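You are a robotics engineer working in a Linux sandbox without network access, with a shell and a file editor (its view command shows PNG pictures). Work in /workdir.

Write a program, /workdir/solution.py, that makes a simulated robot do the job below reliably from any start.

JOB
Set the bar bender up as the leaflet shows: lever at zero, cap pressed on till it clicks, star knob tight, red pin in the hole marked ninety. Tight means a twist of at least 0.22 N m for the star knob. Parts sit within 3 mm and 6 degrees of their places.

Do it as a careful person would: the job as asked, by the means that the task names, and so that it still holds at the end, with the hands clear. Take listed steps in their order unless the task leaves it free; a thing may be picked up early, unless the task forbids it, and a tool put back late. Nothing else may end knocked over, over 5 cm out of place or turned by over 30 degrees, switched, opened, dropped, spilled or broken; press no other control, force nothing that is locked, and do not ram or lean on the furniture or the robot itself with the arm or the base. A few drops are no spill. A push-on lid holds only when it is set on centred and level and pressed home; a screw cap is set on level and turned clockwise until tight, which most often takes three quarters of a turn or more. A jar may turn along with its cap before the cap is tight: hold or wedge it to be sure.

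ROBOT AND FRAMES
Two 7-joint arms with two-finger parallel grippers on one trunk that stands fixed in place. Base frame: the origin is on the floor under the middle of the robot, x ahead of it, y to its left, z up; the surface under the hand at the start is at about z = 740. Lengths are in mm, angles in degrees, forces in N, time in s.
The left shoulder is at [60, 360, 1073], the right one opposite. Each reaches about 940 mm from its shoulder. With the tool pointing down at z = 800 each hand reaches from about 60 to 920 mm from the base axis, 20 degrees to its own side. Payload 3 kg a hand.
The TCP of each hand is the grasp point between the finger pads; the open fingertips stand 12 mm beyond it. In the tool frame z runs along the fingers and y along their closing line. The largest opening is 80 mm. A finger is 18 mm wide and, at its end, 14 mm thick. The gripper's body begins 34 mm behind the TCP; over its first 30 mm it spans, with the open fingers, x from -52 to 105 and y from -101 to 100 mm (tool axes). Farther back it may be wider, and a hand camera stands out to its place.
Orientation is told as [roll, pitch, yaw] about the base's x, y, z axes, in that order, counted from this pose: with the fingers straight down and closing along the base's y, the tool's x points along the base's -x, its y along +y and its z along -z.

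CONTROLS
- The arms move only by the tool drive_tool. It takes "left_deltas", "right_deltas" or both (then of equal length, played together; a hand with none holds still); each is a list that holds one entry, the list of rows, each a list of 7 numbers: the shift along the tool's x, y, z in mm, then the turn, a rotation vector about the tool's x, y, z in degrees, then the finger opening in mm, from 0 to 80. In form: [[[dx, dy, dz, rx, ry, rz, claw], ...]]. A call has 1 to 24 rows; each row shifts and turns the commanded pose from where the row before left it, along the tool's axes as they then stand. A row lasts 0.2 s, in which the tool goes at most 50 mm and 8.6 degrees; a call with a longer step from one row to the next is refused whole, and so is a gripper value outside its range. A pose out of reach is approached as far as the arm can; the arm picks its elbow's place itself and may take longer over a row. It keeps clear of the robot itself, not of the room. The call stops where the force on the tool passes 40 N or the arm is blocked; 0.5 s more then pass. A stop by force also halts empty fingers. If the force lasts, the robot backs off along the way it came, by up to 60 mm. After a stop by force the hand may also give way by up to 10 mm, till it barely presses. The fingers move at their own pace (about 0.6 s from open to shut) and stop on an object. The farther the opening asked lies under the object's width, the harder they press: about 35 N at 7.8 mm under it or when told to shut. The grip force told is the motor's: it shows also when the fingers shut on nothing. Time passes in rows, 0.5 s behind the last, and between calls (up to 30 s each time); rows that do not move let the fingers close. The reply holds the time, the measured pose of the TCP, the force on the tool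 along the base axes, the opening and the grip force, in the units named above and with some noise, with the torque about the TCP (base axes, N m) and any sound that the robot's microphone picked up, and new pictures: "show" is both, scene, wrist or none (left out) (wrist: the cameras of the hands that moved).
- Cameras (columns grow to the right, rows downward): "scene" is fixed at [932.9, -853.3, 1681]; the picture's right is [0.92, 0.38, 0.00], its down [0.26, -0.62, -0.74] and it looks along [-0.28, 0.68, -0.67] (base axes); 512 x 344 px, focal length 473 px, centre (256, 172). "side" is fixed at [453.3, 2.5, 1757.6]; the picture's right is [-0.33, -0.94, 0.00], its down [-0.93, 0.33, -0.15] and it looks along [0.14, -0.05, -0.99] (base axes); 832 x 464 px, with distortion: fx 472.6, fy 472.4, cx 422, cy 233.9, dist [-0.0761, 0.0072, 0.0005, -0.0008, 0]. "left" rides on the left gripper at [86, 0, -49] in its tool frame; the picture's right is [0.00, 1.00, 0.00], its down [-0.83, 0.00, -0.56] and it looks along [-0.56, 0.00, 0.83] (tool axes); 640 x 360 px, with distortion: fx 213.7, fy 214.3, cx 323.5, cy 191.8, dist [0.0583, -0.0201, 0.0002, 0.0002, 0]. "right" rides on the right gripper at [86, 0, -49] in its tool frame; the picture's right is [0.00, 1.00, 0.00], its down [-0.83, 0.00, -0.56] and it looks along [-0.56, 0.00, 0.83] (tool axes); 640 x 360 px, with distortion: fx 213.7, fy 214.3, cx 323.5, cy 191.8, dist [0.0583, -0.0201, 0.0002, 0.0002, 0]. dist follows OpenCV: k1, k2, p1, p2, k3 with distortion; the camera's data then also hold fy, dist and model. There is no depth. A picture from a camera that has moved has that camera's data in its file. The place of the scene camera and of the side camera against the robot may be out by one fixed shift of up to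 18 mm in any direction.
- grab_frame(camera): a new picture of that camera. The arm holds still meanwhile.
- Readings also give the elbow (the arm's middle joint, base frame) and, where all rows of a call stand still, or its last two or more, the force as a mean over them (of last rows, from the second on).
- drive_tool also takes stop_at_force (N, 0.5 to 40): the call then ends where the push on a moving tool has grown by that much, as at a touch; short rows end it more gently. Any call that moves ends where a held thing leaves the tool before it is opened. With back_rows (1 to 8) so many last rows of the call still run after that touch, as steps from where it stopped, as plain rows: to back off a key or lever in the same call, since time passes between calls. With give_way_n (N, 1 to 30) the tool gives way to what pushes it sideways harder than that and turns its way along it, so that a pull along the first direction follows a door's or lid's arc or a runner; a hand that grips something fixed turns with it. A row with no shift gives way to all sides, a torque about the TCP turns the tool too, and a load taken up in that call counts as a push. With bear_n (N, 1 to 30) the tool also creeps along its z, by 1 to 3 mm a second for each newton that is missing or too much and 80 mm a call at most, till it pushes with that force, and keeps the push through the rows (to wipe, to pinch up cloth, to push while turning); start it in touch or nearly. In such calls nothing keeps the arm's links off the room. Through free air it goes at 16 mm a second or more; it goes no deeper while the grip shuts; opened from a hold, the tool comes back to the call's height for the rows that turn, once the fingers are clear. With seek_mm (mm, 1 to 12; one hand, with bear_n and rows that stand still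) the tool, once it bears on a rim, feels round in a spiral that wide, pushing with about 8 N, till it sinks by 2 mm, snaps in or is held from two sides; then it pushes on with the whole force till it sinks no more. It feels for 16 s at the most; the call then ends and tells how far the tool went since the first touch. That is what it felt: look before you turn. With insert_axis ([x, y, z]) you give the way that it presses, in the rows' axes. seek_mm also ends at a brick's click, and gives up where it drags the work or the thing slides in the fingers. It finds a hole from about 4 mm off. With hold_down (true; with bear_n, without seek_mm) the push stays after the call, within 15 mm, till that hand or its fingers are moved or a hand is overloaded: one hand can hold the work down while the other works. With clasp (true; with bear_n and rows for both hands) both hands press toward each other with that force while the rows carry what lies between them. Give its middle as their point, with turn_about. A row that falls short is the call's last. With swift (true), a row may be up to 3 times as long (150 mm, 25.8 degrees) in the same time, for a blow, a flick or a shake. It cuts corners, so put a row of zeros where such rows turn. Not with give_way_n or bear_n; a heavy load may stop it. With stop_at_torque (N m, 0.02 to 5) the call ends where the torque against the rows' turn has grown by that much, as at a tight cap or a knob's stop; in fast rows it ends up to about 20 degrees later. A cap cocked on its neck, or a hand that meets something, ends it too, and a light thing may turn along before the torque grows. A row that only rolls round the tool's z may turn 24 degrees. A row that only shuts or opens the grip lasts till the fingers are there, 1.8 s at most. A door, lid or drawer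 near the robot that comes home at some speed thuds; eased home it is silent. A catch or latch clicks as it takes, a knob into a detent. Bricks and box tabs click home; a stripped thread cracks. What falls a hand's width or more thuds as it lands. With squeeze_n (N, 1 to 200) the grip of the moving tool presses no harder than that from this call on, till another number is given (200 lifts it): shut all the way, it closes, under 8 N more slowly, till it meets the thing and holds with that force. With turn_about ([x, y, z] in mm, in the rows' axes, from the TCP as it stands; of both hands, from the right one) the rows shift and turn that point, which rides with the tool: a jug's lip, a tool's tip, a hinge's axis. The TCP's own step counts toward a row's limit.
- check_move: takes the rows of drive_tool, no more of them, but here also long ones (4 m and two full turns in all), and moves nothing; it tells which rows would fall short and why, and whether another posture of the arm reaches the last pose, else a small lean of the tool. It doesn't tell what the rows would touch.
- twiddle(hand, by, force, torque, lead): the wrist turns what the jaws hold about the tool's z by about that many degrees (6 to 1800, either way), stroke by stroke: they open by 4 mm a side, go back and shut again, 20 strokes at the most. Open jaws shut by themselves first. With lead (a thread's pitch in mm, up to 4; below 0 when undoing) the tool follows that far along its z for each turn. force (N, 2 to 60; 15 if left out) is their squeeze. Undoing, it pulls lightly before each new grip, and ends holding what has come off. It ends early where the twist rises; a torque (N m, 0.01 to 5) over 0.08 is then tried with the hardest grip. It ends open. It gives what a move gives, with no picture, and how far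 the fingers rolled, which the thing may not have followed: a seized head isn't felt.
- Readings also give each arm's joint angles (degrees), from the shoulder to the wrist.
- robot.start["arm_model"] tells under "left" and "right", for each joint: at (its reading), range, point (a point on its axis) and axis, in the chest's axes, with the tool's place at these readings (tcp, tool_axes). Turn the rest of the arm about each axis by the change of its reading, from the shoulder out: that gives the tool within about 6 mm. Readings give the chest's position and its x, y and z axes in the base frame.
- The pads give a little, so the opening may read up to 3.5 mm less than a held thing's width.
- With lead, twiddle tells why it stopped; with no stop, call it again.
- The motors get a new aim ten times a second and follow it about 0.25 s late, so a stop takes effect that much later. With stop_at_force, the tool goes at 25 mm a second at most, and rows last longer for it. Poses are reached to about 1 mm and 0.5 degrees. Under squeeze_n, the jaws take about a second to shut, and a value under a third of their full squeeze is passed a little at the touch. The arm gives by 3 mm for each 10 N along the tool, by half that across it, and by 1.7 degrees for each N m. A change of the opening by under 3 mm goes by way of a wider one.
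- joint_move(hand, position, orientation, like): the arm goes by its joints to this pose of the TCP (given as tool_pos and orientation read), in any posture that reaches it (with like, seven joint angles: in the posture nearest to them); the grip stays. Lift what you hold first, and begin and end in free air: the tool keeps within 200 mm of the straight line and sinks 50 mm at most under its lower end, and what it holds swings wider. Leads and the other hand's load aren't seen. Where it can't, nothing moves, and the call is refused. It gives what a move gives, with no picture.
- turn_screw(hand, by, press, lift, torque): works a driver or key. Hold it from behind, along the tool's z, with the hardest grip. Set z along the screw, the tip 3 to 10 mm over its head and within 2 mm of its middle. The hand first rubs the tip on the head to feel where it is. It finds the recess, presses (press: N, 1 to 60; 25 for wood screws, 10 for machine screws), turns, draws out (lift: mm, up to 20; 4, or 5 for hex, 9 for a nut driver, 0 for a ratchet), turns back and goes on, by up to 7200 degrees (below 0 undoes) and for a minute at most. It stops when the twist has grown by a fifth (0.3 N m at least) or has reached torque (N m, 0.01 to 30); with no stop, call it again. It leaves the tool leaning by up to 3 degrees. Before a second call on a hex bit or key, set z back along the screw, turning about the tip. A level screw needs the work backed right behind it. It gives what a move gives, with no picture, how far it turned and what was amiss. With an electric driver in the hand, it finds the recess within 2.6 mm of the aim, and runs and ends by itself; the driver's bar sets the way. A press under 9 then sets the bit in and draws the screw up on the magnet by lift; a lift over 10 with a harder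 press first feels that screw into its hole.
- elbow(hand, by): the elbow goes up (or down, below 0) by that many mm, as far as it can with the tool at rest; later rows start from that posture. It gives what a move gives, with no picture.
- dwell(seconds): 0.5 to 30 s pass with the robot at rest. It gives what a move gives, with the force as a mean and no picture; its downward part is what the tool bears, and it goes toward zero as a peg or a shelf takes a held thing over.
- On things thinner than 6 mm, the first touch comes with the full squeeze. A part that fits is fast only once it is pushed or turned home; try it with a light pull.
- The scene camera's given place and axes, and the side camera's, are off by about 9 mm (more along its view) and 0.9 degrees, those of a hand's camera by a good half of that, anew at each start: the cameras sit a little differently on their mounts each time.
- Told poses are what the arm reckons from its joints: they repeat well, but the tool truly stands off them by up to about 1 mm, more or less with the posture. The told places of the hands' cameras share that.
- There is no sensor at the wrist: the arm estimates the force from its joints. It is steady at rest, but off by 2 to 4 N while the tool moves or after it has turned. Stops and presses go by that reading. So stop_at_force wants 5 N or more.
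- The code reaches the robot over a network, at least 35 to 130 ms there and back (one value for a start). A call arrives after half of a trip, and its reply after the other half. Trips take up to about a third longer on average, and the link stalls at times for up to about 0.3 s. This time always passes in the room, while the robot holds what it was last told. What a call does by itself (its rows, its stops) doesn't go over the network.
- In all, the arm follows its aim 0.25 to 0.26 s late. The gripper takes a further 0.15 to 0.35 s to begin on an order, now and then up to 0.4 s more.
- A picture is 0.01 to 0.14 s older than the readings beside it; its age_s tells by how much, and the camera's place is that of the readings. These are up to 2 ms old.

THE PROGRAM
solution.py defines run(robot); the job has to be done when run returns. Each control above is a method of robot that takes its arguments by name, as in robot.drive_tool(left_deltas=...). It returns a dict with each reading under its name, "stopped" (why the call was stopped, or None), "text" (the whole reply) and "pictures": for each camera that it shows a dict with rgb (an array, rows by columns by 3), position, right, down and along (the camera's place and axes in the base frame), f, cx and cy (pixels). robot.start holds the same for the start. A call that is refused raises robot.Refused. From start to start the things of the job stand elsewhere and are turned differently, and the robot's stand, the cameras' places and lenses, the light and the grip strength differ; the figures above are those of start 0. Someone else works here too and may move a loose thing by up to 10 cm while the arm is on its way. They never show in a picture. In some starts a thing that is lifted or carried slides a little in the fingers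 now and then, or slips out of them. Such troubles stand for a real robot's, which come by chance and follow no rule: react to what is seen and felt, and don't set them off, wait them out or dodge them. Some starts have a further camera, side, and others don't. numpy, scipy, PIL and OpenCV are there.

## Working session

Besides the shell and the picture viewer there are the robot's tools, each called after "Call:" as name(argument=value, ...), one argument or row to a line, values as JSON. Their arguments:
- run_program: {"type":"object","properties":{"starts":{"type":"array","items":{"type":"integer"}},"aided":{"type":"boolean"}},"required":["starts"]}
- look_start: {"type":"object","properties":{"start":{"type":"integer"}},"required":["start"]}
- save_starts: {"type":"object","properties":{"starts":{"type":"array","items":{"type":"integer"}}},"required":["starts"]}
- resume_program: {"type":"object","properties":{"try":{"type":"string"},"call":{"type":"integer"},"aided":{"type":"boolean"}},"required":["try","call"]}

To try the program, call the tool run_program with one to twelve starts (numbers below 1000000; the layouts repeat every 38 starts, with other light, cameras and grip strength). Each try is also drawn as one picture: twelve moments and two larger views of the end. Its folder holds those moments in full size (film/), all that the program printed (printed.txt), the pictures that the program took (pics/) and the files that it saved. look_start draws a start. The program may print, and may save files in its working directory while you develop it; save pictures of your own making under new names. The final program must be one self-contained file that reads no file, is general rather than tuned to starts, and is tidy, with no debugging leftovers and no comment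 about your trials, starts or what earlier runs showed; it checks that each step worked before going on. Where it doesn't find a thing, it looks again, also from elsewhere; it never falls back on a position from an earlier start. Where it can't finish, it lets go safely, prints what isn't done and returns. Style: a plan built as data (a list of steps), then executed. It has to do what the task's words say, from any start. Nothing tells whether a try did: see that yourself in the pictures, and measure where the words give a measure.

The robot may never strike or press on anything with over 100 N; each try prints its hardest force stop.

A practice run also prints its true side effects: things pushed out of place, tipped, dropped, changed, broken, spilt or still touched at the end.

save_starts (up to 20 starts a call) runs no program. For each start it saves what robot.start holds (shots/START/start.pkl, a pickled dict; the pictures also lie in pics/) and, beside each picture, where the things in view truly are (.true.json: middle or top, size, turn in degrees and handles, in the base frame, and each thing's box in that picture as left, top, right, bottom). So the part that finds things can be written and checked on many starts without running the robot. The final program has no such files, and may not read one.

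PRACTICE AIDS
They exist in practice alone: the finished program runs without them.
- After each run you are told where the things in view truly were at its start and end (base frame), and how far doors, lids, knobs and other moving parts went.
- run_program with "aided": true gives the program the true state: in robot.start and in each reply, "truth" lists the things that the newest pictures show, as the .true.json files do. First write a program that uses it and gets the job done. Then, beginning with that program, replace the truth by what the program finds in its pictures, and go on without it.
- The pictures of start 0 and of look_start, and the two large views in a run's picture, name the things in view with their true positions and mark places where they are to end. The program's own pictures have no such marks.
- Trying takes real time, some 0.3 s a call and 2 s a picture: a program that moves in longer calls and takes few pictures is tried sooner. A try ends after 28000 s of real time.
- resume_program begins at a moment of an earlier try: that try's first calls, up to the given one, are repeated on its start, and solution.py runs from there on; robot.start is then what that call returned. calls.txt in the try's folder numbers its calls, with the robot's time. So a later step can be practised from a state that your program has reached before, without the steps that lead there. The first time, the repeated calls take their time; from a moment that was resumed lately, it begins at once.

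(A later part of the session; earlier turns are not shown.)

```bash
cd /workdir && cat src/60_job.py
```

```text
# ---------------------------------------------------------------- the work

CALIBRATION_SIDES = ((30, 0, 235), (-20, 25, 240), (-70, 0, 200), (-100, 25, 235), (-150, 0, 220), (-20, -8, 200))
PECKS = ((0, 0), (1.3, 0), (-1.3, 0), (0, 1.3), (0, -1.3))
THREAD_PITCH = 1.25
TIGHT = 0.22
TORQUE_NOISE = 0.1
ATTEMPTS = 8


class Job:
    """The robot at the bench, with the skills that the plan is made of."""

    def __init__(self, robot):
        self.link = Link(robot)
        self.arms = [Arm(self.link, side) for side in ("left", "right")]
        self.bench = Bench()
        self.views = {arm: [arm.view_of(robot.start)] for arm in self.arms}

    # ------------------------------------------------------------ getting about

    def travel(self, arm, goal):
        arm.move(*route(arm, self.bench.relief(), goal), pace=28 if arm.hold else 45)

    def park(self, arm):
        place = tool_pose((arm.shoulder[0] + 330, arm.shoulder[1] + 170 * arm.outward, self.bench.floor + 330))
        if norm(step_between(arm.aim, place)) > 20:
            self.travel(arm, place)

    def make_way_for(self, arm):
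        for other in self.arms:
            if other is not arm:
                self.park(other)

    def withdraw(self):
        if self.bench.plate is not None:
            self.make_way_for(None)

    def nearest_arm(self, point):
        return min(self.arms, key=lambda arm: norm(arm.shoulder - point) + 0.2 * norm(arm.aim[:3, 3] - point))

    def look(self, arm):
        view = arm.look()
        held = [(arm.hold.thing.shape, arm.pose @ arm.hold.pose)] if arm.hold else []
        view.set_scene(self.bench.placed() + held)
        return view

    def look_at(self, arm, point, yaw, lean, distance):
        """A view of the point from about this side and distance, as near as the hand can safely come."""
        sight = tool_pose(point, yaw * arm.outward, lean) @ CAMERA_MOUNT
        wanted = pose_of(sight[:3, :3], point) @ shift(z=-distance) @ inv(CAMERA_MOUNT)
        homeward = unit((arm.shoulder - point) * (1, 1, 0)) + 0.3 * Z
        relief = self.bench.relief()
        for back in range(0, 400, 10):
            pose = shift(*back * homeward) @ wanted
            roomy = relief.room(hand_points(arm, pose, WIDE_OPEN) - 25 * Z) == MARGINS[-1]
            if roomy and arm.posture(pose).spare > 25 and not arm.shuns(pose):
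                self.make_way_for(arm)
                arm.claw = WIDE_OPEN
                self.travel(arm, pose)
                return self.look(arm)
        raise Setback("there is no place to look from")

    # ------------------------------------------------------------ getting to know the bench

    def find_fixtures(self):
        for ahead in (-70, 140, -70, 0):
            views = sum(self.views.values(), [])
            plate = best_of(find_fixture(BASE, view, TABLE_Z + PLATE_THICKNESS) for view in views)
            leaflet = best_of(find_fixture(SHEET, view, TABLE_Z) for view in views)
            trace("fixtures", *plate, *leaflet)
            if plate[0] > SURE and leaflet[0] > FAINT:
                self.bench.plate, self.bench.leaflet = level(plate[1]), level(leaflet[1])
                return
            for arm in self.arms:
                arm.move(shift(x=ahead) @ arm.aim)
                self.views[arm] = [arm.look()]
        raise Setback("they are not in sight")

    def calibrate(self, arm):
        """Finds how the camera sits on the hand, from views of the plate; returns the plate's pose for this arm."""
        rough, matches = self.bench.plate, []
        views = [self.look_at(arm, apply(rough, (10, -10, 0)), *side) for side in CALIBRATION_SIDES]
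        for view in views:
            rating, seen = fit_nearby(PLATE, rough, view)
            if rating > 0.55:
                matches.append(match_edges(PLATE, fit(PLATE, seen, [view], (5, 5, 5, 2, 2, 2), (2, 2)), view, 2))
        if len(matches) < len(views) - 1:
            raise Setback(f"the {arm.side} camera does not make out the plate")

        def misses(values):
            for view in views:
                view.mount = nudged(CAMERA_MOUNT, values[6:])
            return np.concatenate([match.misses(nudged(rough, values[:6])) for match in matches])

        values, weights = np.zeros(12), np.concatenate([match.weights for match in matches])
        for scale in (20, 3, 1, 1):
            values = robust_solve(misses, weights, values, (20, 20, 20, 0, 0, 5, 6, 6, 6, 1, 1, 1), scale)
        trace("mount", len(matches), values[6:], nudged(rough, values[:6]), np.median(abs(misses(values))))
        if np.median(np.abs(misses(values))) > 1:
            raise Setback(f"the {arm.side} camera's views of the plate disagree")
        arm.mount = nudged(CAMERA_MOUNT, values[6:])
        self.views[arm][1:] = views
        return nudged(rough, values[:6])

    def calibrate_cameras(self):
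        """Calibrates each camera, looks over its half of the table, and makes both arms agree on the plate."""
        bench, plates = self.bench, []
        for arm in self.arms:
            bench.plate = self.calibrate(arm)
            plates.append(bench.plate)
            for x, y, yaw in ((780, 310, -30), (560, 260, 0)):
                point = np.array([x, bench.plate[1, 3] + y * arm.outward, bench.floor])
                self.views[arm].append(self.look_at(arm, point, yaw, 0, 290))
        if norm((plates[0] - plates[1])[:3, 3]) > 3.5:
            raise Setback("the two cameras disagree about the plate")
        bench.plate = nudged(plates[0], step_between(*plates) / 2)
        for arm, plate in zip(self.arms, plates):
            arm.offset = bench.plate[:3, 3] - plate[:3, 3]
            arm.aim = shift(*arm.offset) @ arm.aim
            for view in self.views[arm]:
                view.tool, view.mount = shift(*arm.offset) @ view.tool, arm.mount

    def survey(self):
        bench, views = self.bench, sum(self.views.values(), [])
        bench.leaflet = fit(LEAFLET, shift(z=bench.floor - bench.leaflet[2, 3]) @ bench.leaflet, views,
                            (15, 15, 1, 0, 0, 3), (8, 5, 3))
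        trace("leaflet", bench.leaflet)
        for thing in THINGS:
            bench.find(thing, views)
        for thing in THINGS:
            self.locate(thing)
        self.views.clear()

    def search(self, thing, point):
        """Looks at a place from two sides; tells if the thing is seen there or round it."""
        arm, bench = self.nearest_arm(point), self.bench
        views = [self.look_at(arm, point, yaw, 0, 230) for yaw in (-70, 10)]
        return (bench.find(thing, views, point, fallen=True)
                or thing in bench.last_seen and thing.grips and bench.find_on_seat(thing, views))

    def locate(self, thing):
        """Searches for a thing whose place isn't known, first where it was last seen. Tells if it is known then."""
        bench = self.bench
        first = bench.last_seen.get(thing, bench.plate[:3, 3])
        others = (np.array([x, y, bench.floor]) for x in (500, 780) for y in (-420, -140, 140, 420))
        for point in [first, *sorted(others, key=lambda other: norm(other - first))]:
            if thing not in bench.poses and self.search(thing, point):
                glimpsed = thing.shape.middle(bench.poses[thing])
                if norm((glimpsed - point)[:2]) > 50:
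                    bench.forget(thing)
                    self.search(thing, glimpsed)
        return thing in bench.poses

    # ------------------------------------------------------------ taking a part

    def feasible(self, propose):
        """The first transfer that `propose` comes up with and that the robot finds within its reach, or None."""
        for transfer in itertools.islice(iter(propose, None), 12):
            arm = transfer.take.arm
            trace("plan", arm.side, transfer.cost, transfer.take.pose, transfer.take.opening, transfer.leave.pose)
            self.make_way_for(arm)
            if arm.can_visit(*(shift(z=z) @ end.pose for end in (transfer.take, transfer.leave) for z in (80, 0))):
                return transfer
        return None

    def give_up(self, take, thing, reason):
        """Ends a try at a part, so that the next one looks for it afresh and takes it another way."""
        take.arm.shunned.append(take.pose)
        self.bench.forget(thing)
        raise Setback(reason)

    def close_in(self, thing, take):
        """Brings the open fingers round a part, checking on it and its neighbours on the way down."""
        arm, bench = take.arm, self.bench
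        planned, views = bench.poses[thing], []
        over = thing.shape.heights(planned)[1] + 8 - apply(take.pose, finger_points(WIDE_OPEN))[:, 2].min()
        arm.claw = WIDE_OPEN
        self.travel(arm, shift(z=max(over + 35, bench.floor + 100 - take.pose[2, 3])) @ take.pose)
        for height in (over, 0):
            views.append(self.look(arm))
            if not bench.follow(thing, views):
                self.give_up(take, thing, f"the {thing.name} is not seen where it was")
            for other in bench.loose() if height else ():
                if other is not thing and norm((bench.poses[other] - planned)[:2, 3]) < 130:
                    bench.follow(other, views)
            grasp = stance(arm, bench.relief(thing), bench.poses[thing] @ inv(planned) @ take.pose, take.width,
                           TAKING_GAPS)
            if not grasp or norm(step_between(take.pose, grasp.pose)) > 8:
                raise Setback(f"the {thing.name} or a thing beside it lies differently now")
            if arm.claw != grasp.opening:
                arm.set_claw(grasp.opening)
            if height:
                arm.move(shift(z=height) @ grasp.pose, pace=15)
            elif not arm.creep(grasp.pose, 12):
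                self.give_up(grasp, thing, f"the fingers met something on the way down to the {thing.name}")

    def pick(self, thing, take):
        arm, bench = take.arm, self.bench
        self.close_in(thing, take)
        pose = bench.poses[thing]
        bench.forget(thing)
        arm.set_claw(0)
        trace("grip", arm.opening, arm.reading("gripper_force"), apply(inv(arm.pose) @ pose, thing.pinch))
        if abs(arm.opening - take.width + 1) > 3.5:
            self.give_up(take, thing, f"the fingers did not close on the {thing.name}")
        held = inv(arm.pose) @ pose
        arm.hold = Hold(thing, shift(y=-apply(held, thing.pinch)[1]) @ held, arm.opening)

    def measure_hold(self, arm):
        """Looks how the part sits in the fingers now, for it may have slid."""
        hold, views = arm.hold, [self.look(arm)]
        rating, pose = best_of(refit(hold.thing.shape, shift(z=-sunk) @ arm.pose @ hold.pose, views, HELD, SLID, arm.pose)
                               for sunk in (0, 4, 8))
        trace("hold", rating, step_between(hold.pose, inv(arm.pose) @ pose), arm.opening, ("truth", hold.thing, pose),
              "plate", step_between(self.bench.plate, fit(PLATE, self.bench.plate, views, (3, 3, 0, 0, 0, 1)))[[0, 1, 5]])
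        if rating < FAINT or not arm.still_holds():
            raise Setback(f"the {hold.thing.name} is not in the fingers as it was")
        hold.pose = inv(arm.pose) @ pose

    # ------------------------------------------------------------ setting it down

    def insert(self, arm, goal):
        """Lowers the held part into its place, feeling for the fit where it doesn't go straight in."""
        thing = arm.hold.thing

        def over(height, x=0.0, y=0.0):
            return shift(x, y, height) @ goal @ inv(arm.hold.pose)

        def left_to_go():
            if not arm.still_holds():
                raise Setback(f"the {thing.name} slipped from the fingers")
            return (arm.pose - over(thing.proud))[2, 3]

        self.travel(arm, over(thing.entry + 24))
        for aside in PECKS:
            self.measure_hold(arm)
            for height in (14, 8, 2):
                arm.move(over(thing.entry + height, *aside), pace=3)
            trace("line", step_between(over(thing.entry + 2, *aside), arm.pose))
            arm.creep(over(thing.proud - 2, *aside), 8)
            trace("down", step_between(over(thing.proud), arm.pose), arm.reading("ft_force"))
            if 1.5 < left_to_go() < thing.entry - thing.proud - 3:
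                arm.creep(shift(z=-left_to_go() - 2) @ arm.pose, 14)
                trace("again", step_between(over(thing.proud), arm.pose), arm.reading("ft_force"))
            if left_to_go() > 2.5 and thing.seek:
                arm.pause(3, bear_n=10, seek_mm=thing.seek, insert_axis=(-arm.aim[2, :3]).tolist())
                trace("seek", step_between(over(thing.proud), arm.pose))
            if left_to_go() < 2.5:
                return
            arm.rise(thing.entry - thing.proud + 24 - left_to_go())
        raise Setback(f"the {thing.name} does not go into its place")

    def release(self, arm, opening):
        thing, pose = arm.hold.thing, arm.pose @ arm.hold.pose
        arm.set_claw(opening)
        self.bench.poses[thing], arm.hold = pose, None
        arm.rise(50)

    def set_down(self, arm, transfer):
        """Stands the held part on the open table, and looks how it has come to rest."""
        thing, tool = arm.hold.thing, transfer.goal @ inv(arm.hold.pose)
        self.travel(arm, shift(z=20) @ tool)
        arm.creep(shift(z=-0.7) @ tool, 8)
        self.release(arm, transfer.leave.opening)
        self.bench.forget(thing)
        self.locate(thing)

    def put_aside(self, thing):
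        transfer = self.feasible(lambda: best_detour(self.arms, self.bench, thing))
        if not transfer:
            for arm in self.arms:
                arm.shunned.clear()
            self.bench.forget(thing)
            raise Setback(f"the fingers can't get at the {thing.name}")
        arm = transfer.take.arm
        self.pick(thing, transfer.take)
        self.travel(arm, shift(z=60) @ transfer.leave.pose)
        self.measure_hold(arm)
        self.set_down(arm, transfer)

    def check_seated(self, arm, *things):
        """Looks, from further sides if need be, whether these parts are in their places."""
        bench, views = self.bench, [self.look(arm)]
        for thing in things:
            sides = [(10, 0), (-80, 0), (-30, -20)]
            while not (bench.find_on_seat(thing, views) and bench.is_seated(thing)):
                if not sides:
                    raise Setback(f"the {thing.name} is not seen in its place")
                views.append(self.look_at(arm, apply(bench.seat(thing), thing.pinch), *sides.pop(0), 190))

    def recover(self):
        """Empties the hands after a setback: a part that is still held is stood on the table."""
        for arm in self.arms:
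            if arm.hold and not arm.still_holds():
                below = arm.hold.thing.shape.middle(arm.pose @ arm.hold.pose)
                self.bench.last_seen[arm.hold.thing], arm.hold = np.r_[below[:2], self.bench.floor], None
            if arm.hold:
                here = Stance(arm, arm.pose, arm.hold.width, arm.opening, 0)
                transfer = cheapest(set_downs(self.bench, self.bench.relief(), here, arm.hold))
                if not transfer:
                    raise Setback(f"there is no room to put the {arm.hold.thing.name} down")
                self.set_down(arm, transfer)
            elif arm.claw < arm.opening - 3:
                arm.set_claw(arm.opening + 8)

    # ------------------------------------------------------------ the steps of the leaflet

    def clear_the_way(self, thing):
        for other in THINGS:
            if other in self.bench.last_seen:
                self.locate(other)
        for other in self.bench.in_the_way(thing):
            self.put_aside(other)

    def install(self, thing):
        """Puts a part in its place; one that can't go there in one move is first stood on the open table."""
        bench = self.bench
        for _ in range(ATTEMPTS):
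            if not self.locate(thing):
                raise Setback(f"the {thing.name} is nowhere to be seen")
            if bench.is_seated(thing):
                return
            transfer = self.feasible(
                lambda: best_transfer(self.arms, bench.relief(thing), thing, bench.poses[thing], bench.seat(thing)))
            if not transfer:
                self.put_aside(thing)
                continue
            arm = transfer.take.arm
            self.pick(thing, transfer.take)
            self.link.sounds = ""
            self.insert(arm, transfer.goal)
            self.release(arm, transfer.leave.opening)
            try:
                self.check_seated(arm, thing)
            except Setback:
                bench.forget(thing)
                raise
        raise Setback(f"the {thing.name} keeps ending up where it can't be used")

    def zero_lever(self):
        """Checks that the lever points at zero, and swings it there by its handle if not."""
        bench, seat = self.bench, self.bench.seat(BENDING_LEVER)
        middle = apply(seat, (110, 0, 10))
        for _ in range(3):
            arm = self.nearest_arm(middle)
            self.look_at(arm, middle, 0, 0, 200)
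            self.check_seated(arm, BENDING_LEVER)
            pose = bench.poses[BENDING_LEVER]
            angle = yaw_of(inv(seat) @ pose)
            if abs(angle) < 0.7:
                return
            transfer = self.feasible(
                lambda: best_transfer(self.arms, bench.relief(BENDING_LEVER), LEVER_HANDLE, pose, seat))
            if not transfer:
                raise Setback("the fingers can't get at the lever's handle")
            arm, take = transfer.take.arm, transfer.take
            self.straddle(take)
            arm.set_claw(0)
            swings = np.linspace(0, -angle, int(abs(angle)) + 3)
            arm.drive([seat @ turn(z=swing) @ inv(seat) @ take.pose for swing in swings], stop_at_force=15)
            arm.set_claw(transfer.leave.opening)
        raise Setback("the lever does not stay at zero")

    def straddle(self, take):
        """Brings the open fingers down round a part that sits on the bender."""
        arm = take.arm
        self.make_way_for(arm)
        arm.claw = take.opening
        self.travel(arm, shift(z=40) @ take.pose)
        arm.move(shift(z=25) @ take.pose, pace=5)
        if not arm.creep(take.pose, 12):
            arm.shunned.append(take.pose)
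            raise Setback("the fingers met something on the way down")

    def press_cap(self):
        """Presses on the cap with the shut fingertips, harder each time, till it has been heard to click."""
        bench = self.bench
        seat, relief = bench.seat(RETAINING_CAP), bench.relief(RETAINING_CAP)
        over = (*seat[:2, 3], CAP.heights(seat)[1] + RETAINING_CAP.proud + FINGERTIP + 2)
        press = cheapest(stance(arm, relief, tool_pose(over, yaw), 0, LEAVING_GAPS) for arm in self.arms for yaw in ROUND)
        if not press:
            raise Setback("the fingers can't get at the cap")
        arm = press.arm
        self.straddle(replace(press, opening=0))
        for depth in (12, 15, 18):
            arm.drive(arm.track(arm.aim, shift(z=-depth) @ press.pose, 1, ease=False), stop_at_force=32)
            trace("press", step_between(press.pose, arm.pose), arm.reading("ft_force"))
            clicked = self.link.sounds.rfind("snap") > self.link.sounds.rfind("pop")
            if clicked:
                break
        arm.rise(50)
        arm.set_claw(WIDE_OPEN)
        self.check_seated(arm, RETAINING_CAP)
        if not clicked:
            raise Setback("the cap has not clicked")

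    def measure_twist(self, arm):
        """The least twist that the knob is shown to stand, by the wrist's torque with the fingers shut and open."""
        def torque_after_a_nudge():
            arm.drive([arm.aim @ turn(z=1), arm.aim @ turn(z=2)])
            return arm.reading("torque")[2]

        opening, twists = arm.claw, [0.0]
        idle = np.mean([torque_after_a_nudge() for _ in range(7)][1:])
        arm.set_claw(0, squeeze=30)
        while len(twists) < 18 and max(twists) < 1.25 * TIGHT:
            twists.append(torque_after_a_nudge() - idle - TORQUE_NOISE)
        arm.set_claw(opening)
        trace("twist", idle, np.array(twists))
        return max(twists)

    def tighten_knob(self):
        bench = self.bench
        seat, relief = bench.seat(STAR_KNOB), bench.relief(STAR_KNOB)
        height = np.clip((bench.poses[STAR_KNOB] - seat)[2, 3], 0, STAR_KNOB.proud)
        take = cheapest(take for arm in self.arms for take in takes(arm, relief, STAR_KNOB, seat, 0))
        if not take:
            raise Setback("the fingers can't get at the knob")
        arm = take.arm
        self.straddle(replace(take, pose=shift(z=height) @ take.pose))
        for _ in range(4):
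            reply = self.link.call("twiddle", hand=arm.side, by=900, force=20, torque=1.6 * TIGHT, lead=THREAD_PITCH)
            arm.aim, arm.claw = arm.pose, take.opening
            arm.unwind()
            height = max(0, height - abs(reply["fingers rolled"]) / 360 * THREAD_PITCH)
            arm.move(tool_pose(take.pose[:3, 3] + height * Z, yaw_of(arm.aim @ FINGERS_DOWN)), pace=1)
            trace("unwound", arm.pose, arm.reading("joint angles"))
            if reply["stopped"]:
                break
        twist = self.measure_twist(arm)
        arm.rise(50)
        self.check_seated(arm, STAR_KNOB)
        if (bench.poses[STAR_KNOB] - seat)[2, 3] > 2.5:
            raise Setback("the knob has not run down its thread")
        if twist < TIGHT:
            raise Setback(f"the knob stands a twist of only {twist:.2f} N m")

    def inspect(self):
        point = self.bench.plate[:3, 3]
        arm = self.nearest_arm(point)
        self.look_at(arm, point, -60, 0, 220)
        self.check_seated(arm, RETAINING_CAP, STAR_KNOB, STOP_BLOCK, ANGLE_PIN)


# ---------------------------------------------------------------- the plan

@dataclass
class Step:
    aim: str
    skill: Callable
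    things: tuple = ()


PLAN = [
    Step("find the base plate and the leaflet", Job.find_fixtures),
    Step("calibrate the hand cameras", Job.calibrate_cameras),
    Step("find the parts", Job.survey),
    Step("make room for the lever", Job.clear_the_way, (BENDING_LEVER,)),
    Step("put the lever on the post", Job.install, (BENDING_LEVER,)),
    Step("set the lever to zero", Job.zero_lever),
    Step("put the counter roller on the lever's stud", Job.install, (COUNTER_ROLLER,)),
    Step("put the cap on the stud", Job.install, (RETAINING_CAP,)),
    Step("press the cap till it clicks", Job.press_cap),
    Step("put the forming roll on the post", Job.install, (FORMING_ROLL,)),
    Step("put the washer on the post", Job.install, (NYLON_WASHER,)),
    Step("put the star knob on the post", Job.install, (STAR_KNOB,)),
    Step("tighten the star knob", Job.tighten_knob),
    Step("put the stop block on its dowels", Job.install, (STOP_BLOCK,)),
    Step("put the red pin in the hole marked 90", Job.install, (ANGLE_PIN,)),
    Step("see that the lever is still at zero", Job.zero_lever),
    Step("inspect the bender", Job.inspect),
]
LAST_STEP = Step("take the hands away", Job.withdraw)


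def perform(job, step):
    """Tries a step till it has worked; tells if it has."""
    for _ in range(ATTEMPTS):
        try:
            job.recover()
            step.skill(job, *step.things)
            return True
        except Setback as setback:
            print(f"Trying to {step.aim}: {setback}.")
    return False


def run(robot):
    job = Job(robot)
    left_undone = list(itertools.dropwhile(lambda step: perform(job, step), PLAN))
    if not perform(job, LAST_STEP):
        left_undone.append(LAST_STEP)
    for step in left_undone:
        print(f"Not done: {step.aim}.")
    if not left_undone:
        print("The bar bender is set up.")
```

```bash
cd /workdir && cat src/50_bench.py
```

```text
# ---------------------------------------------------------------- the bench and the room on it

HAND_BODY = np.vstack([solid.surface(5)[0] for solid in (
    box((-22, 22), (-103, 103), (-60, -32)), box((-32, 32), (-105, 105), (-125, -60)),
    box((-56, -25), (-20, 20), (-85, -43)), box((25, 80), (-15, 15), (-100, -68)),
    box((72, 92), (-24, 24), (-85, -45)), box((92, 108), (-24, 24), (-85, -53)))])
BALL = unit(np.random.default_rng(0).normal(size=(300, 3)))
MARGINS = (0.5, 1.5, 3, 5, 8, 12, 20)


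@lru_cache
def finger_points(opening):
    return np.vstack([np.vstack([solid.surface(2.5)[0], solid.corners]) for solid in finger_solids(opening)])


@lru_cache
def skin_points(shape):
    return np.vstack([solid.surface(3)[0] for solid in shape.solids])


def hand_points(arm, pose, opening):
    """Points on the fingers, the gripper and the wrist."""
    return np.vstack([apply(pose, finger_points(round(opening))), apply(pose, HAND_BODY),
                      arm.posture(pose).wrist + 75 * BALL])


class Relief:
    """How high things stand over each square millimetre of the table, kept in tenths of a millimetre."""
    CORNER = np.array([150, -850])

    def __init__(self, floor, clouds):
        heights = np.full((1150, 1700), round(10 * floor), np.uint16)
        for cloud in sorted(clouds, key=lambda points: points[:, 2].max()):
            outline = cv2.convexHull((cloud[:, :2] - self.CORNER)[:, ::-1].round().astype(np.int32))
            cv2.fillConvexPoly(heights, outline, round(10 * cloud[:, 2].max()))
        self.levels = [cv2.dilate(heights, cv2.getStructuringElement(cv2.MORPH_ELLIPSE, (2 * int(margin) + 1,) * 2))
                       for margin in MARGINS]

    def under(self, points, margin=MARGINS[0]):
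        """The greatest height within `margin` of each point."""
        heights = self.levels[MARGINS.index(margin)]
        cells = np.clip((points[..., :2] - self.CORNER).round().astype(int), 0, np.array(heights.shape) - 1)
        return heights[cells[..., 0], cells[..., 1]] / 10

    def room(self, points):
        """How far the points could shift sideways before they met something; 0 if they do so already."""
        for margin in reversed(MARGINS):
            points = points[points[:, 2] < self.under(points, margin)]
            if not len(points):
                return margin
        return 0


class Bench:
    """What is known about the things on the table."""

    def __init__(self):
        self.plate = self.leaflet = None
        self.poses = {}
        self.last_seen = {}

    @property
    def floor(self):
        return self.plate[2, 3] - PLATE_THICKNESS

    def placed(self):
        return [(PLATE, self.plate), (LEAFLET, self.leaflet), *((t.shape, pose) for t, pose in self.poses.items())]

    def relief(self, *without):
        left_out = [LEAFLET, *(thing.shape for thing in without)]
        clouds = [apply(pose, solid.corners) for shape, pose in self.placed() if shape not in left_out
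                  for solid in shape.solids]
        clouds += [apply(self.leaflet, at_height(rectangle(198 - front, 426, (198 + front) / 2), 2 * front + 10))
                   for front in range(-3, 133, 3)]
        return Relief(self.floor, clouds)

    def forget(self, thing):
        if thing in self.poses:
            self.last_seen[thing] = thing.shape.middle(self.poses.pop(thing))

    def seat(self, thing):
        return (self.poses[thing.carrier] if thing.carrier else self.plate) @ thing.seat

    def is_seated(self, thing):
        """Whether the part is known to be down on its post, dowels or hole."""
        if thing not in self.poses:
            return False
        off = inv(self.seat(thing)) @ self.poses[thing]
        askew = thing is STOP_BLOCK and abs(off[0, 1]) > 0.1
        return norm(off[:2, 3]) < 2.5 and -2.5 < off[2, 3] < thing.proud + 2.5 and tilt_of(off) < 5 and not askew

    def loose(self):
        return [thing for thing in self.poses if not (thing.grips and self.is_seated(thing))]

    def in_the_way(self, thing):
        """The loose parts that this one would cover or hem in once it is in its place."""
        cover = Relief(self.floor, [apply(self.seat(thing), solid.corners) for solid in thing.shape.solids])
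        return [other for other in self.loose() if other is not thing and other.grips
                and cover.room(apply(self.poses[other], skin_points(other.shape)) + 3 * Z) < MARGINS[-1]]

    def free_spots(self, relief):
        """Open places on the table that both hands get to, the best first."""
        chart = Chart((380, 720), (-440, 440), cell=10)
        free = (relief.under(chart.points, 8) < self.floor + 1).astype(np.uint8)
        clearance = np.minimum(cv2.distanceTransform(free, cv2.DIST_L2, 3) * chart.cell, 110)
        scores = (400 + 2 * clearance - norm(chart.points - (480, 0, 0), axis=-1)) * (clearance > 35)
        return [chart.points[cell] + self.floor * Z for cell in chart.peaks(scores.astype(np.float32), 20, 4)]

    def gap(self, thing, pose):
        """How far a thing in this pose would be from the nearest other one; below 0 if it would cut into it."""
        points = apply(pose, skin_points(thing.shape))
        return min(solid.distances(apply(inv(place), points)).min()
                   for shape, place in self.placed() if shape is not thing.shape for solid in shape.solids)

    def is_propped(self, thing, pose):
        """Whether a thing in this pose would lean on another one."""
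        return abs(self.gap(thing, pose)) < 3 and thing.shape.heights(pose)[0] > self.floor - 2.5

    def settle(self, thing, pose, views):
        """The rating and pose of a loose thing, fitted to the views. It may lean only where something props it."""
        return refit(thing.shape, pose, views, FLAT, PROPPED, plausible=lambda leaning: self.is_propped(thing, leaning))

    def find_propped(self, thing, hints, views):
        """The best rating and pose of a thing that leans on another one, near one of a few rough poses."""
        places = []
        for place in (apply(pose, thing.rests[-1].cue) for pose in hints):
            if len(places) < 3 and all(norm(place - other) > 25 for other in places):
                places.append(place)
        return best_of((rating - 0.08, pose) for place in places
                       for rating, pose in tumblings(thing, place, views, self.floor) if self.is_propped(thing, pose))

    def note(self, thing, rating, pose):
        if rating > SURE:
            self.poses[thing] = pose
        return rating > SURE

    def find(self, thing, views, near=None, fallen=False):
        """Looks for a thing in the views, near a point or anywhere, and notes its pose. Tells if it was seen."""
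        for view in views:
            view.set_scene(self.placed())
        chart = Chart() if near is None else Chart(*((value - 220, value + 220) for value in near[:2]), cell=2)
        holder = [PIN_BLOCK] if thing is ANGLE_PIN else []
        heights, found = self.relief(thing, *holder).under(chart.points) - self.floor, []
        for rest, rise in itertools.product(thing.rests, (0, PLATE_THICKNESS)) if fallen else [(thing.rests[0], 0)]:
            chart.wanted = heights < 2 * rise + 1
            found += sightings(thing, rest, views, chart, self.floor + rise)
        poses = [pose for _, pose in sorted(found, key=lambda sighting: -sighting[0])]
        possible = (pose for pose in poses if self.gap(thing, pose) > -3.5 or (holder and tilt_of(pose) < 5))
        rating, pose = best_of(
            self.settle(thing, pose, best_views(views, apply(pose, thing.rests[0].cue), thing.shape, 3))
            for pose in itertools.islice(possible, 6 if fallen else 1))
        if fallen and rating < CERTAIN:
            rating, pose = best_of([(rating, pose), self.find_propped(thing, poses, views)])
        trace("find", thing.name, rating, pose, fallen, ("truth", thing, pose))
        return self.note(thing, rating, pose)

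    def follow(self, thing, views):
        """Corrects a thing's pose from fresh views, also if it has been moved. Tells if the last of them shows it."""
        known = self.poses[thing]
        rating, pose = self.settle(thing, known, views)
        trace("follow", thing.name, rating, rate(thing.shape, pose, views[-1:]), step_between(known, pose), ("truth", thing, pose))
        return (rate(thing.shape, pose, views[-1:]) > FAINT and self.note(thing, rating, pose)
                or self.find(thing, views[-1:], apply(known, thing.rests[0].cue)))

    def find_on_seat(self, thing, views):
        """Looks for a part on its seat or part of the way down to it, and notes its pose. Tells if it was seen."""
        def best_fit(starts, leeway, doubt):
            starts = sorted(starts, key=lambda start: -rate(thing.shape, start, views))[:3]
            poses = [fit(thing.shape, start, views, leeway) for start in starts]
            return best_of((rate(thing.shape, pose, views) - doubt, pose) for pose in poses)

        seat = self.seat(thing)
        down = best_fit([seat @ shift(z=rise) @ turn(z=yaw) for rise in {0, thing.proud} for yaw in thing.rests[0].yaws],
                        (0.15, 0.15, thing.proud / 3, 0, 0, 10), 0)
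        caught = best_fit([down[1] @ shift(z=rise) for rise in np.arange(thing.entry, 0, -4)], PROPPED, 0.2)
        rating, pose = best_of([down, caught])
        trace("on seat", thing.name, down[0], caught[0], step_between(seat, pose), ("truth", thing, pose))
        return self.note(thing, rating, pose)


# ---------------------------------------------------------------- choosing grasps and ways

LEANS = (0, 10, -10, 20, -20, -30, 34, -42, -51)
TAKING_GAPS, LEAVING_GAPS = (9, 6, 4, 2.5), (4, 2.5)
TIP_CLEARANCE = 2.8


@dataclass
class Hold:
    """A part in the fingers."""
    thing: Thing
    pose: np.ndarray  # in the tool's frame
    width: float


@dataclass
class Stance:
    """A pose of a hand round a part, the opening that its fingers have room for there, and how awkward it is."""
    arm: Arm
    pose: np.ndarray
    width: float
    opening: float
    cost: float


@dataclass
class Transfer:
    """A way to take a part and to set it down at `goal`."""
    take: Stance
    leave: Stance
    goal: np.ndarray
    cost: float


def cheapest(options):
    return min(filter(None, options), key=lambda option: option.cost, default=None)


def stance(arm, relief, pose, width, gaps):
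    """Judges a pose of the hand with the fingers one of `gaps` off a part; None if it can't be taken."""
    slant = tilt_of(pose @ FINGERS_DOWN)
    if slant > 53 or arm.shuns(pose):
        return None
    posture = arm.posture(pose)
    if not (posture.is_possible and arm.posture(shift(z=90) @ pose).is_possible):
        return None
    strain = posture.strain + abs(posture.roll - 45 * arm.outward) / 200 + slant / 8
    options = []
    for gap in gaps:
        opening = min(width + 2 * gap, WIDE_OPEN)
        room = relief.room(hand_points(arm, pose, opening))
        if room:
            options.append(Stance(arm, pose, width, opening, strain + 12 / room + 2 * (gaps[0] / gap - 1)))
        if room == MARGINS[-1]:
            break
    return cheapest(options)


def takes(arm, relief, thing, pose, lean):
    """Yields the stances in which the hand can pinch a part, with the fingertips clear of its support and its foot."""
    pinches = [(thing.pinch, (pose @ turn(z=yaw))[:3, 1], width) for yaw, width in thing.grips]
    if thing is not BENDING_LEVER:
        length = thing.shape.heights(UPRIGHT)[1]
        pinches += [((0, 0, length / 2), way * pose[:3, 2], length) for way in (1, -1)]
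    for pinch, closing, width in pinches:
        if abs(closing[2]) < 0.45:
            ahead = unit(np.cross(closing, Z))
            frame = pose_of(np.c_[ahead, closing, np.cross(ahead, closing)], apply(pose, pinch))
            tool = frame @ tool_pose((0, 0, 0), lean=lean) @ shift(z=-3)
            tips = finger_points(width + 2 * TAKING_GAPS[0])
            if tool[:3, 2] @ pose[:3, 2] < 0.1:
                tool = shift(*pose[:3, 2] * max(0, TIP_CLEARANCE - apply(inv(pose) @ tool, tips)[:, 2].min())) @ tool
            tool = shift(z=max(0, thing.shape.heights(pose)[0] + TIP_CLEARANCE - apply(tool, tips)[:, 2].min())) @ tool
            yield from filter(None, [stance(arm, relief, tool, width, TAKING_GAPS)])


def best_transfer(arms, relief, thing, pose, goal):
    """The least awkward way to take a part from its pose to the goal, or None."""
    best = None
    for lean, arm in itertools.product(LEANS, arms):
        if best and best.cost < abs(lean) / 4 + 1.2:
            continue
        leaves = {}
        for take, yaw in itertools.product(takes(arm, relief, thing, pose, lean), thing.alike):
            turned = goal @ turn(z=yaw)
            tool = turned @ inv(pose) @ take.pose
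            key = (take.width, (tool[:3] * (100, 100, 100, 1)).round().astype(int).tobytes())
            if key not in leaves:
                leaves[key] = stance(arm, relief, tool, take.width, LEAVING_GAPS)
            if leaves[key]:
                cost = take.cost + leaves[key].cost + norm((tool - take.pose)[:3, 0]) / 3
                best = cheapest([best, Transfer(take, leaves[key], turned, cost)])
    return best


def set_downs(bench, relief, take, hold):
    """Yields the ways to set a part down on the open table; the more it is righted by that, the less they cost."""
    thing = hold.thing
    righting = np.degrees(np.arctan2(-hold.pose[0, 2], -hold.pose[2, 2]))
    leans = {float(np.clip(righting, -1.5 * most, most)) for most in (0, 20, 28, 34)}
    for (rank, spot), lean, yaw in itertools.product(enumerate(bench.free_spots(relief)), leans, range(0, 360, 30)):
        tool = tool_pose(spot, yaw, lean)
        lowest = min(thing.shape.heights(tool @ hold.pose)[0],
                     apply(tool, finger_points(WIDE_OPEN))[:, 2].min() - TIP_CLEARANCE)
        tool = shift(z=bench.floor - lowest) @ tool
        goal, leave = tool @ hold.pose, stance(take.arm, relief, tool, hold.width, LEAVING_GAPS)
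        points = apply(goal, skin_points(thing.shape))
        if leave and points[:, 0].min() > 350 and relief.room(points + Z) >= 12:
            tilt, heading = tilt_of(goal), angle_between(goal[:3, 2] * (1, 1, 0), -X)
            left_to_do = tilt / 3 if tilt < thing.steady else 30 + abs(tilt - 88) / 2 + heading / 15
            yield Transfer(take, leave, goal, take.cost + leave.cost + rank / 2 + left_to_do)


def best_detour(arms, bench, thing):
    """The best way to bring a part to where, and closer to how, it can be taken for its seat; or None."""
    relief, pose, kinds = bench.relief(thing), bench.poses[thing], {}
    for lean, arm in itertools.product(LEANS, arms):
        for take in takes(arm, relief, thing, pose, lean):
            kind = (arm, lean, take.width, take.pose[:3, 0] @ pose[:3, 2] > -0.01)
            kinds[kind] = cheapest([kinds.get(kind), take])
    options = [option for take in kinds.values()
               for option in set_downs(bench, relief, take, Hold(thing, inv(take.pose) @ pose, take.width))]
    for option in sorted(options, key=lambda option: option.cost):
        if thing is not BENDING_LEVER or best_transfer(arms, relief, thing, option.goal, bench.seat(thing)):
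            return option
    return None


def route(arm, relief, goal):
    """Waypoints to the goal on which the hand and its load pass clear of everything."""
    start = arm.aim
    load = apply(arm.hold.pose, skin_points(arm.hold.thing.shape)) if arm.hold else np.zeros((0, 3))

    def clear(a, b):
        count = int(norm(step_between(a, b) * (1, 1, 1, 3, 3, 3)) / 15) + 2
        return all(arm.posture(pose).spare > 0 and
                   relief.room(np.vstack([hand_points(arm, pose, arm.opening), apply(pose, load)]) - 9 * Z) >= 8
                   for pose in arm.between(a, b, np.linspace(0, 1, count)))

    if norm((goal - start)[:2, 3]) < 10 and clear(start, goal):
        return [goal]
    lowest = TABLE_Z + (100 if arm.hold else 120)
    ways = sorted(itertools.product(range(0, 260, 15), (0, 60, 130, 220)), key=lambda way: 3 * way[0] + way[1])
    for rise, back in ways:
        over_start, over_goal = (shift(z=max(0, lowest + rise - pose[2, 3])) @ pose for pose in (start, goal))
        detour = [shift(x=-back) @ pose for pose in arm.between(over_start, over_goal, (0.15, 0.85)) if back]
        high = [over_start, *detour, over_goal]
        if all(clear(a, b) for a, b in zip(high, high[1:])):
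            return [*high, goal]
    arm.shunned.append(goal)
    raise Setback(f"no clear way for the {arm.side} hand")
```

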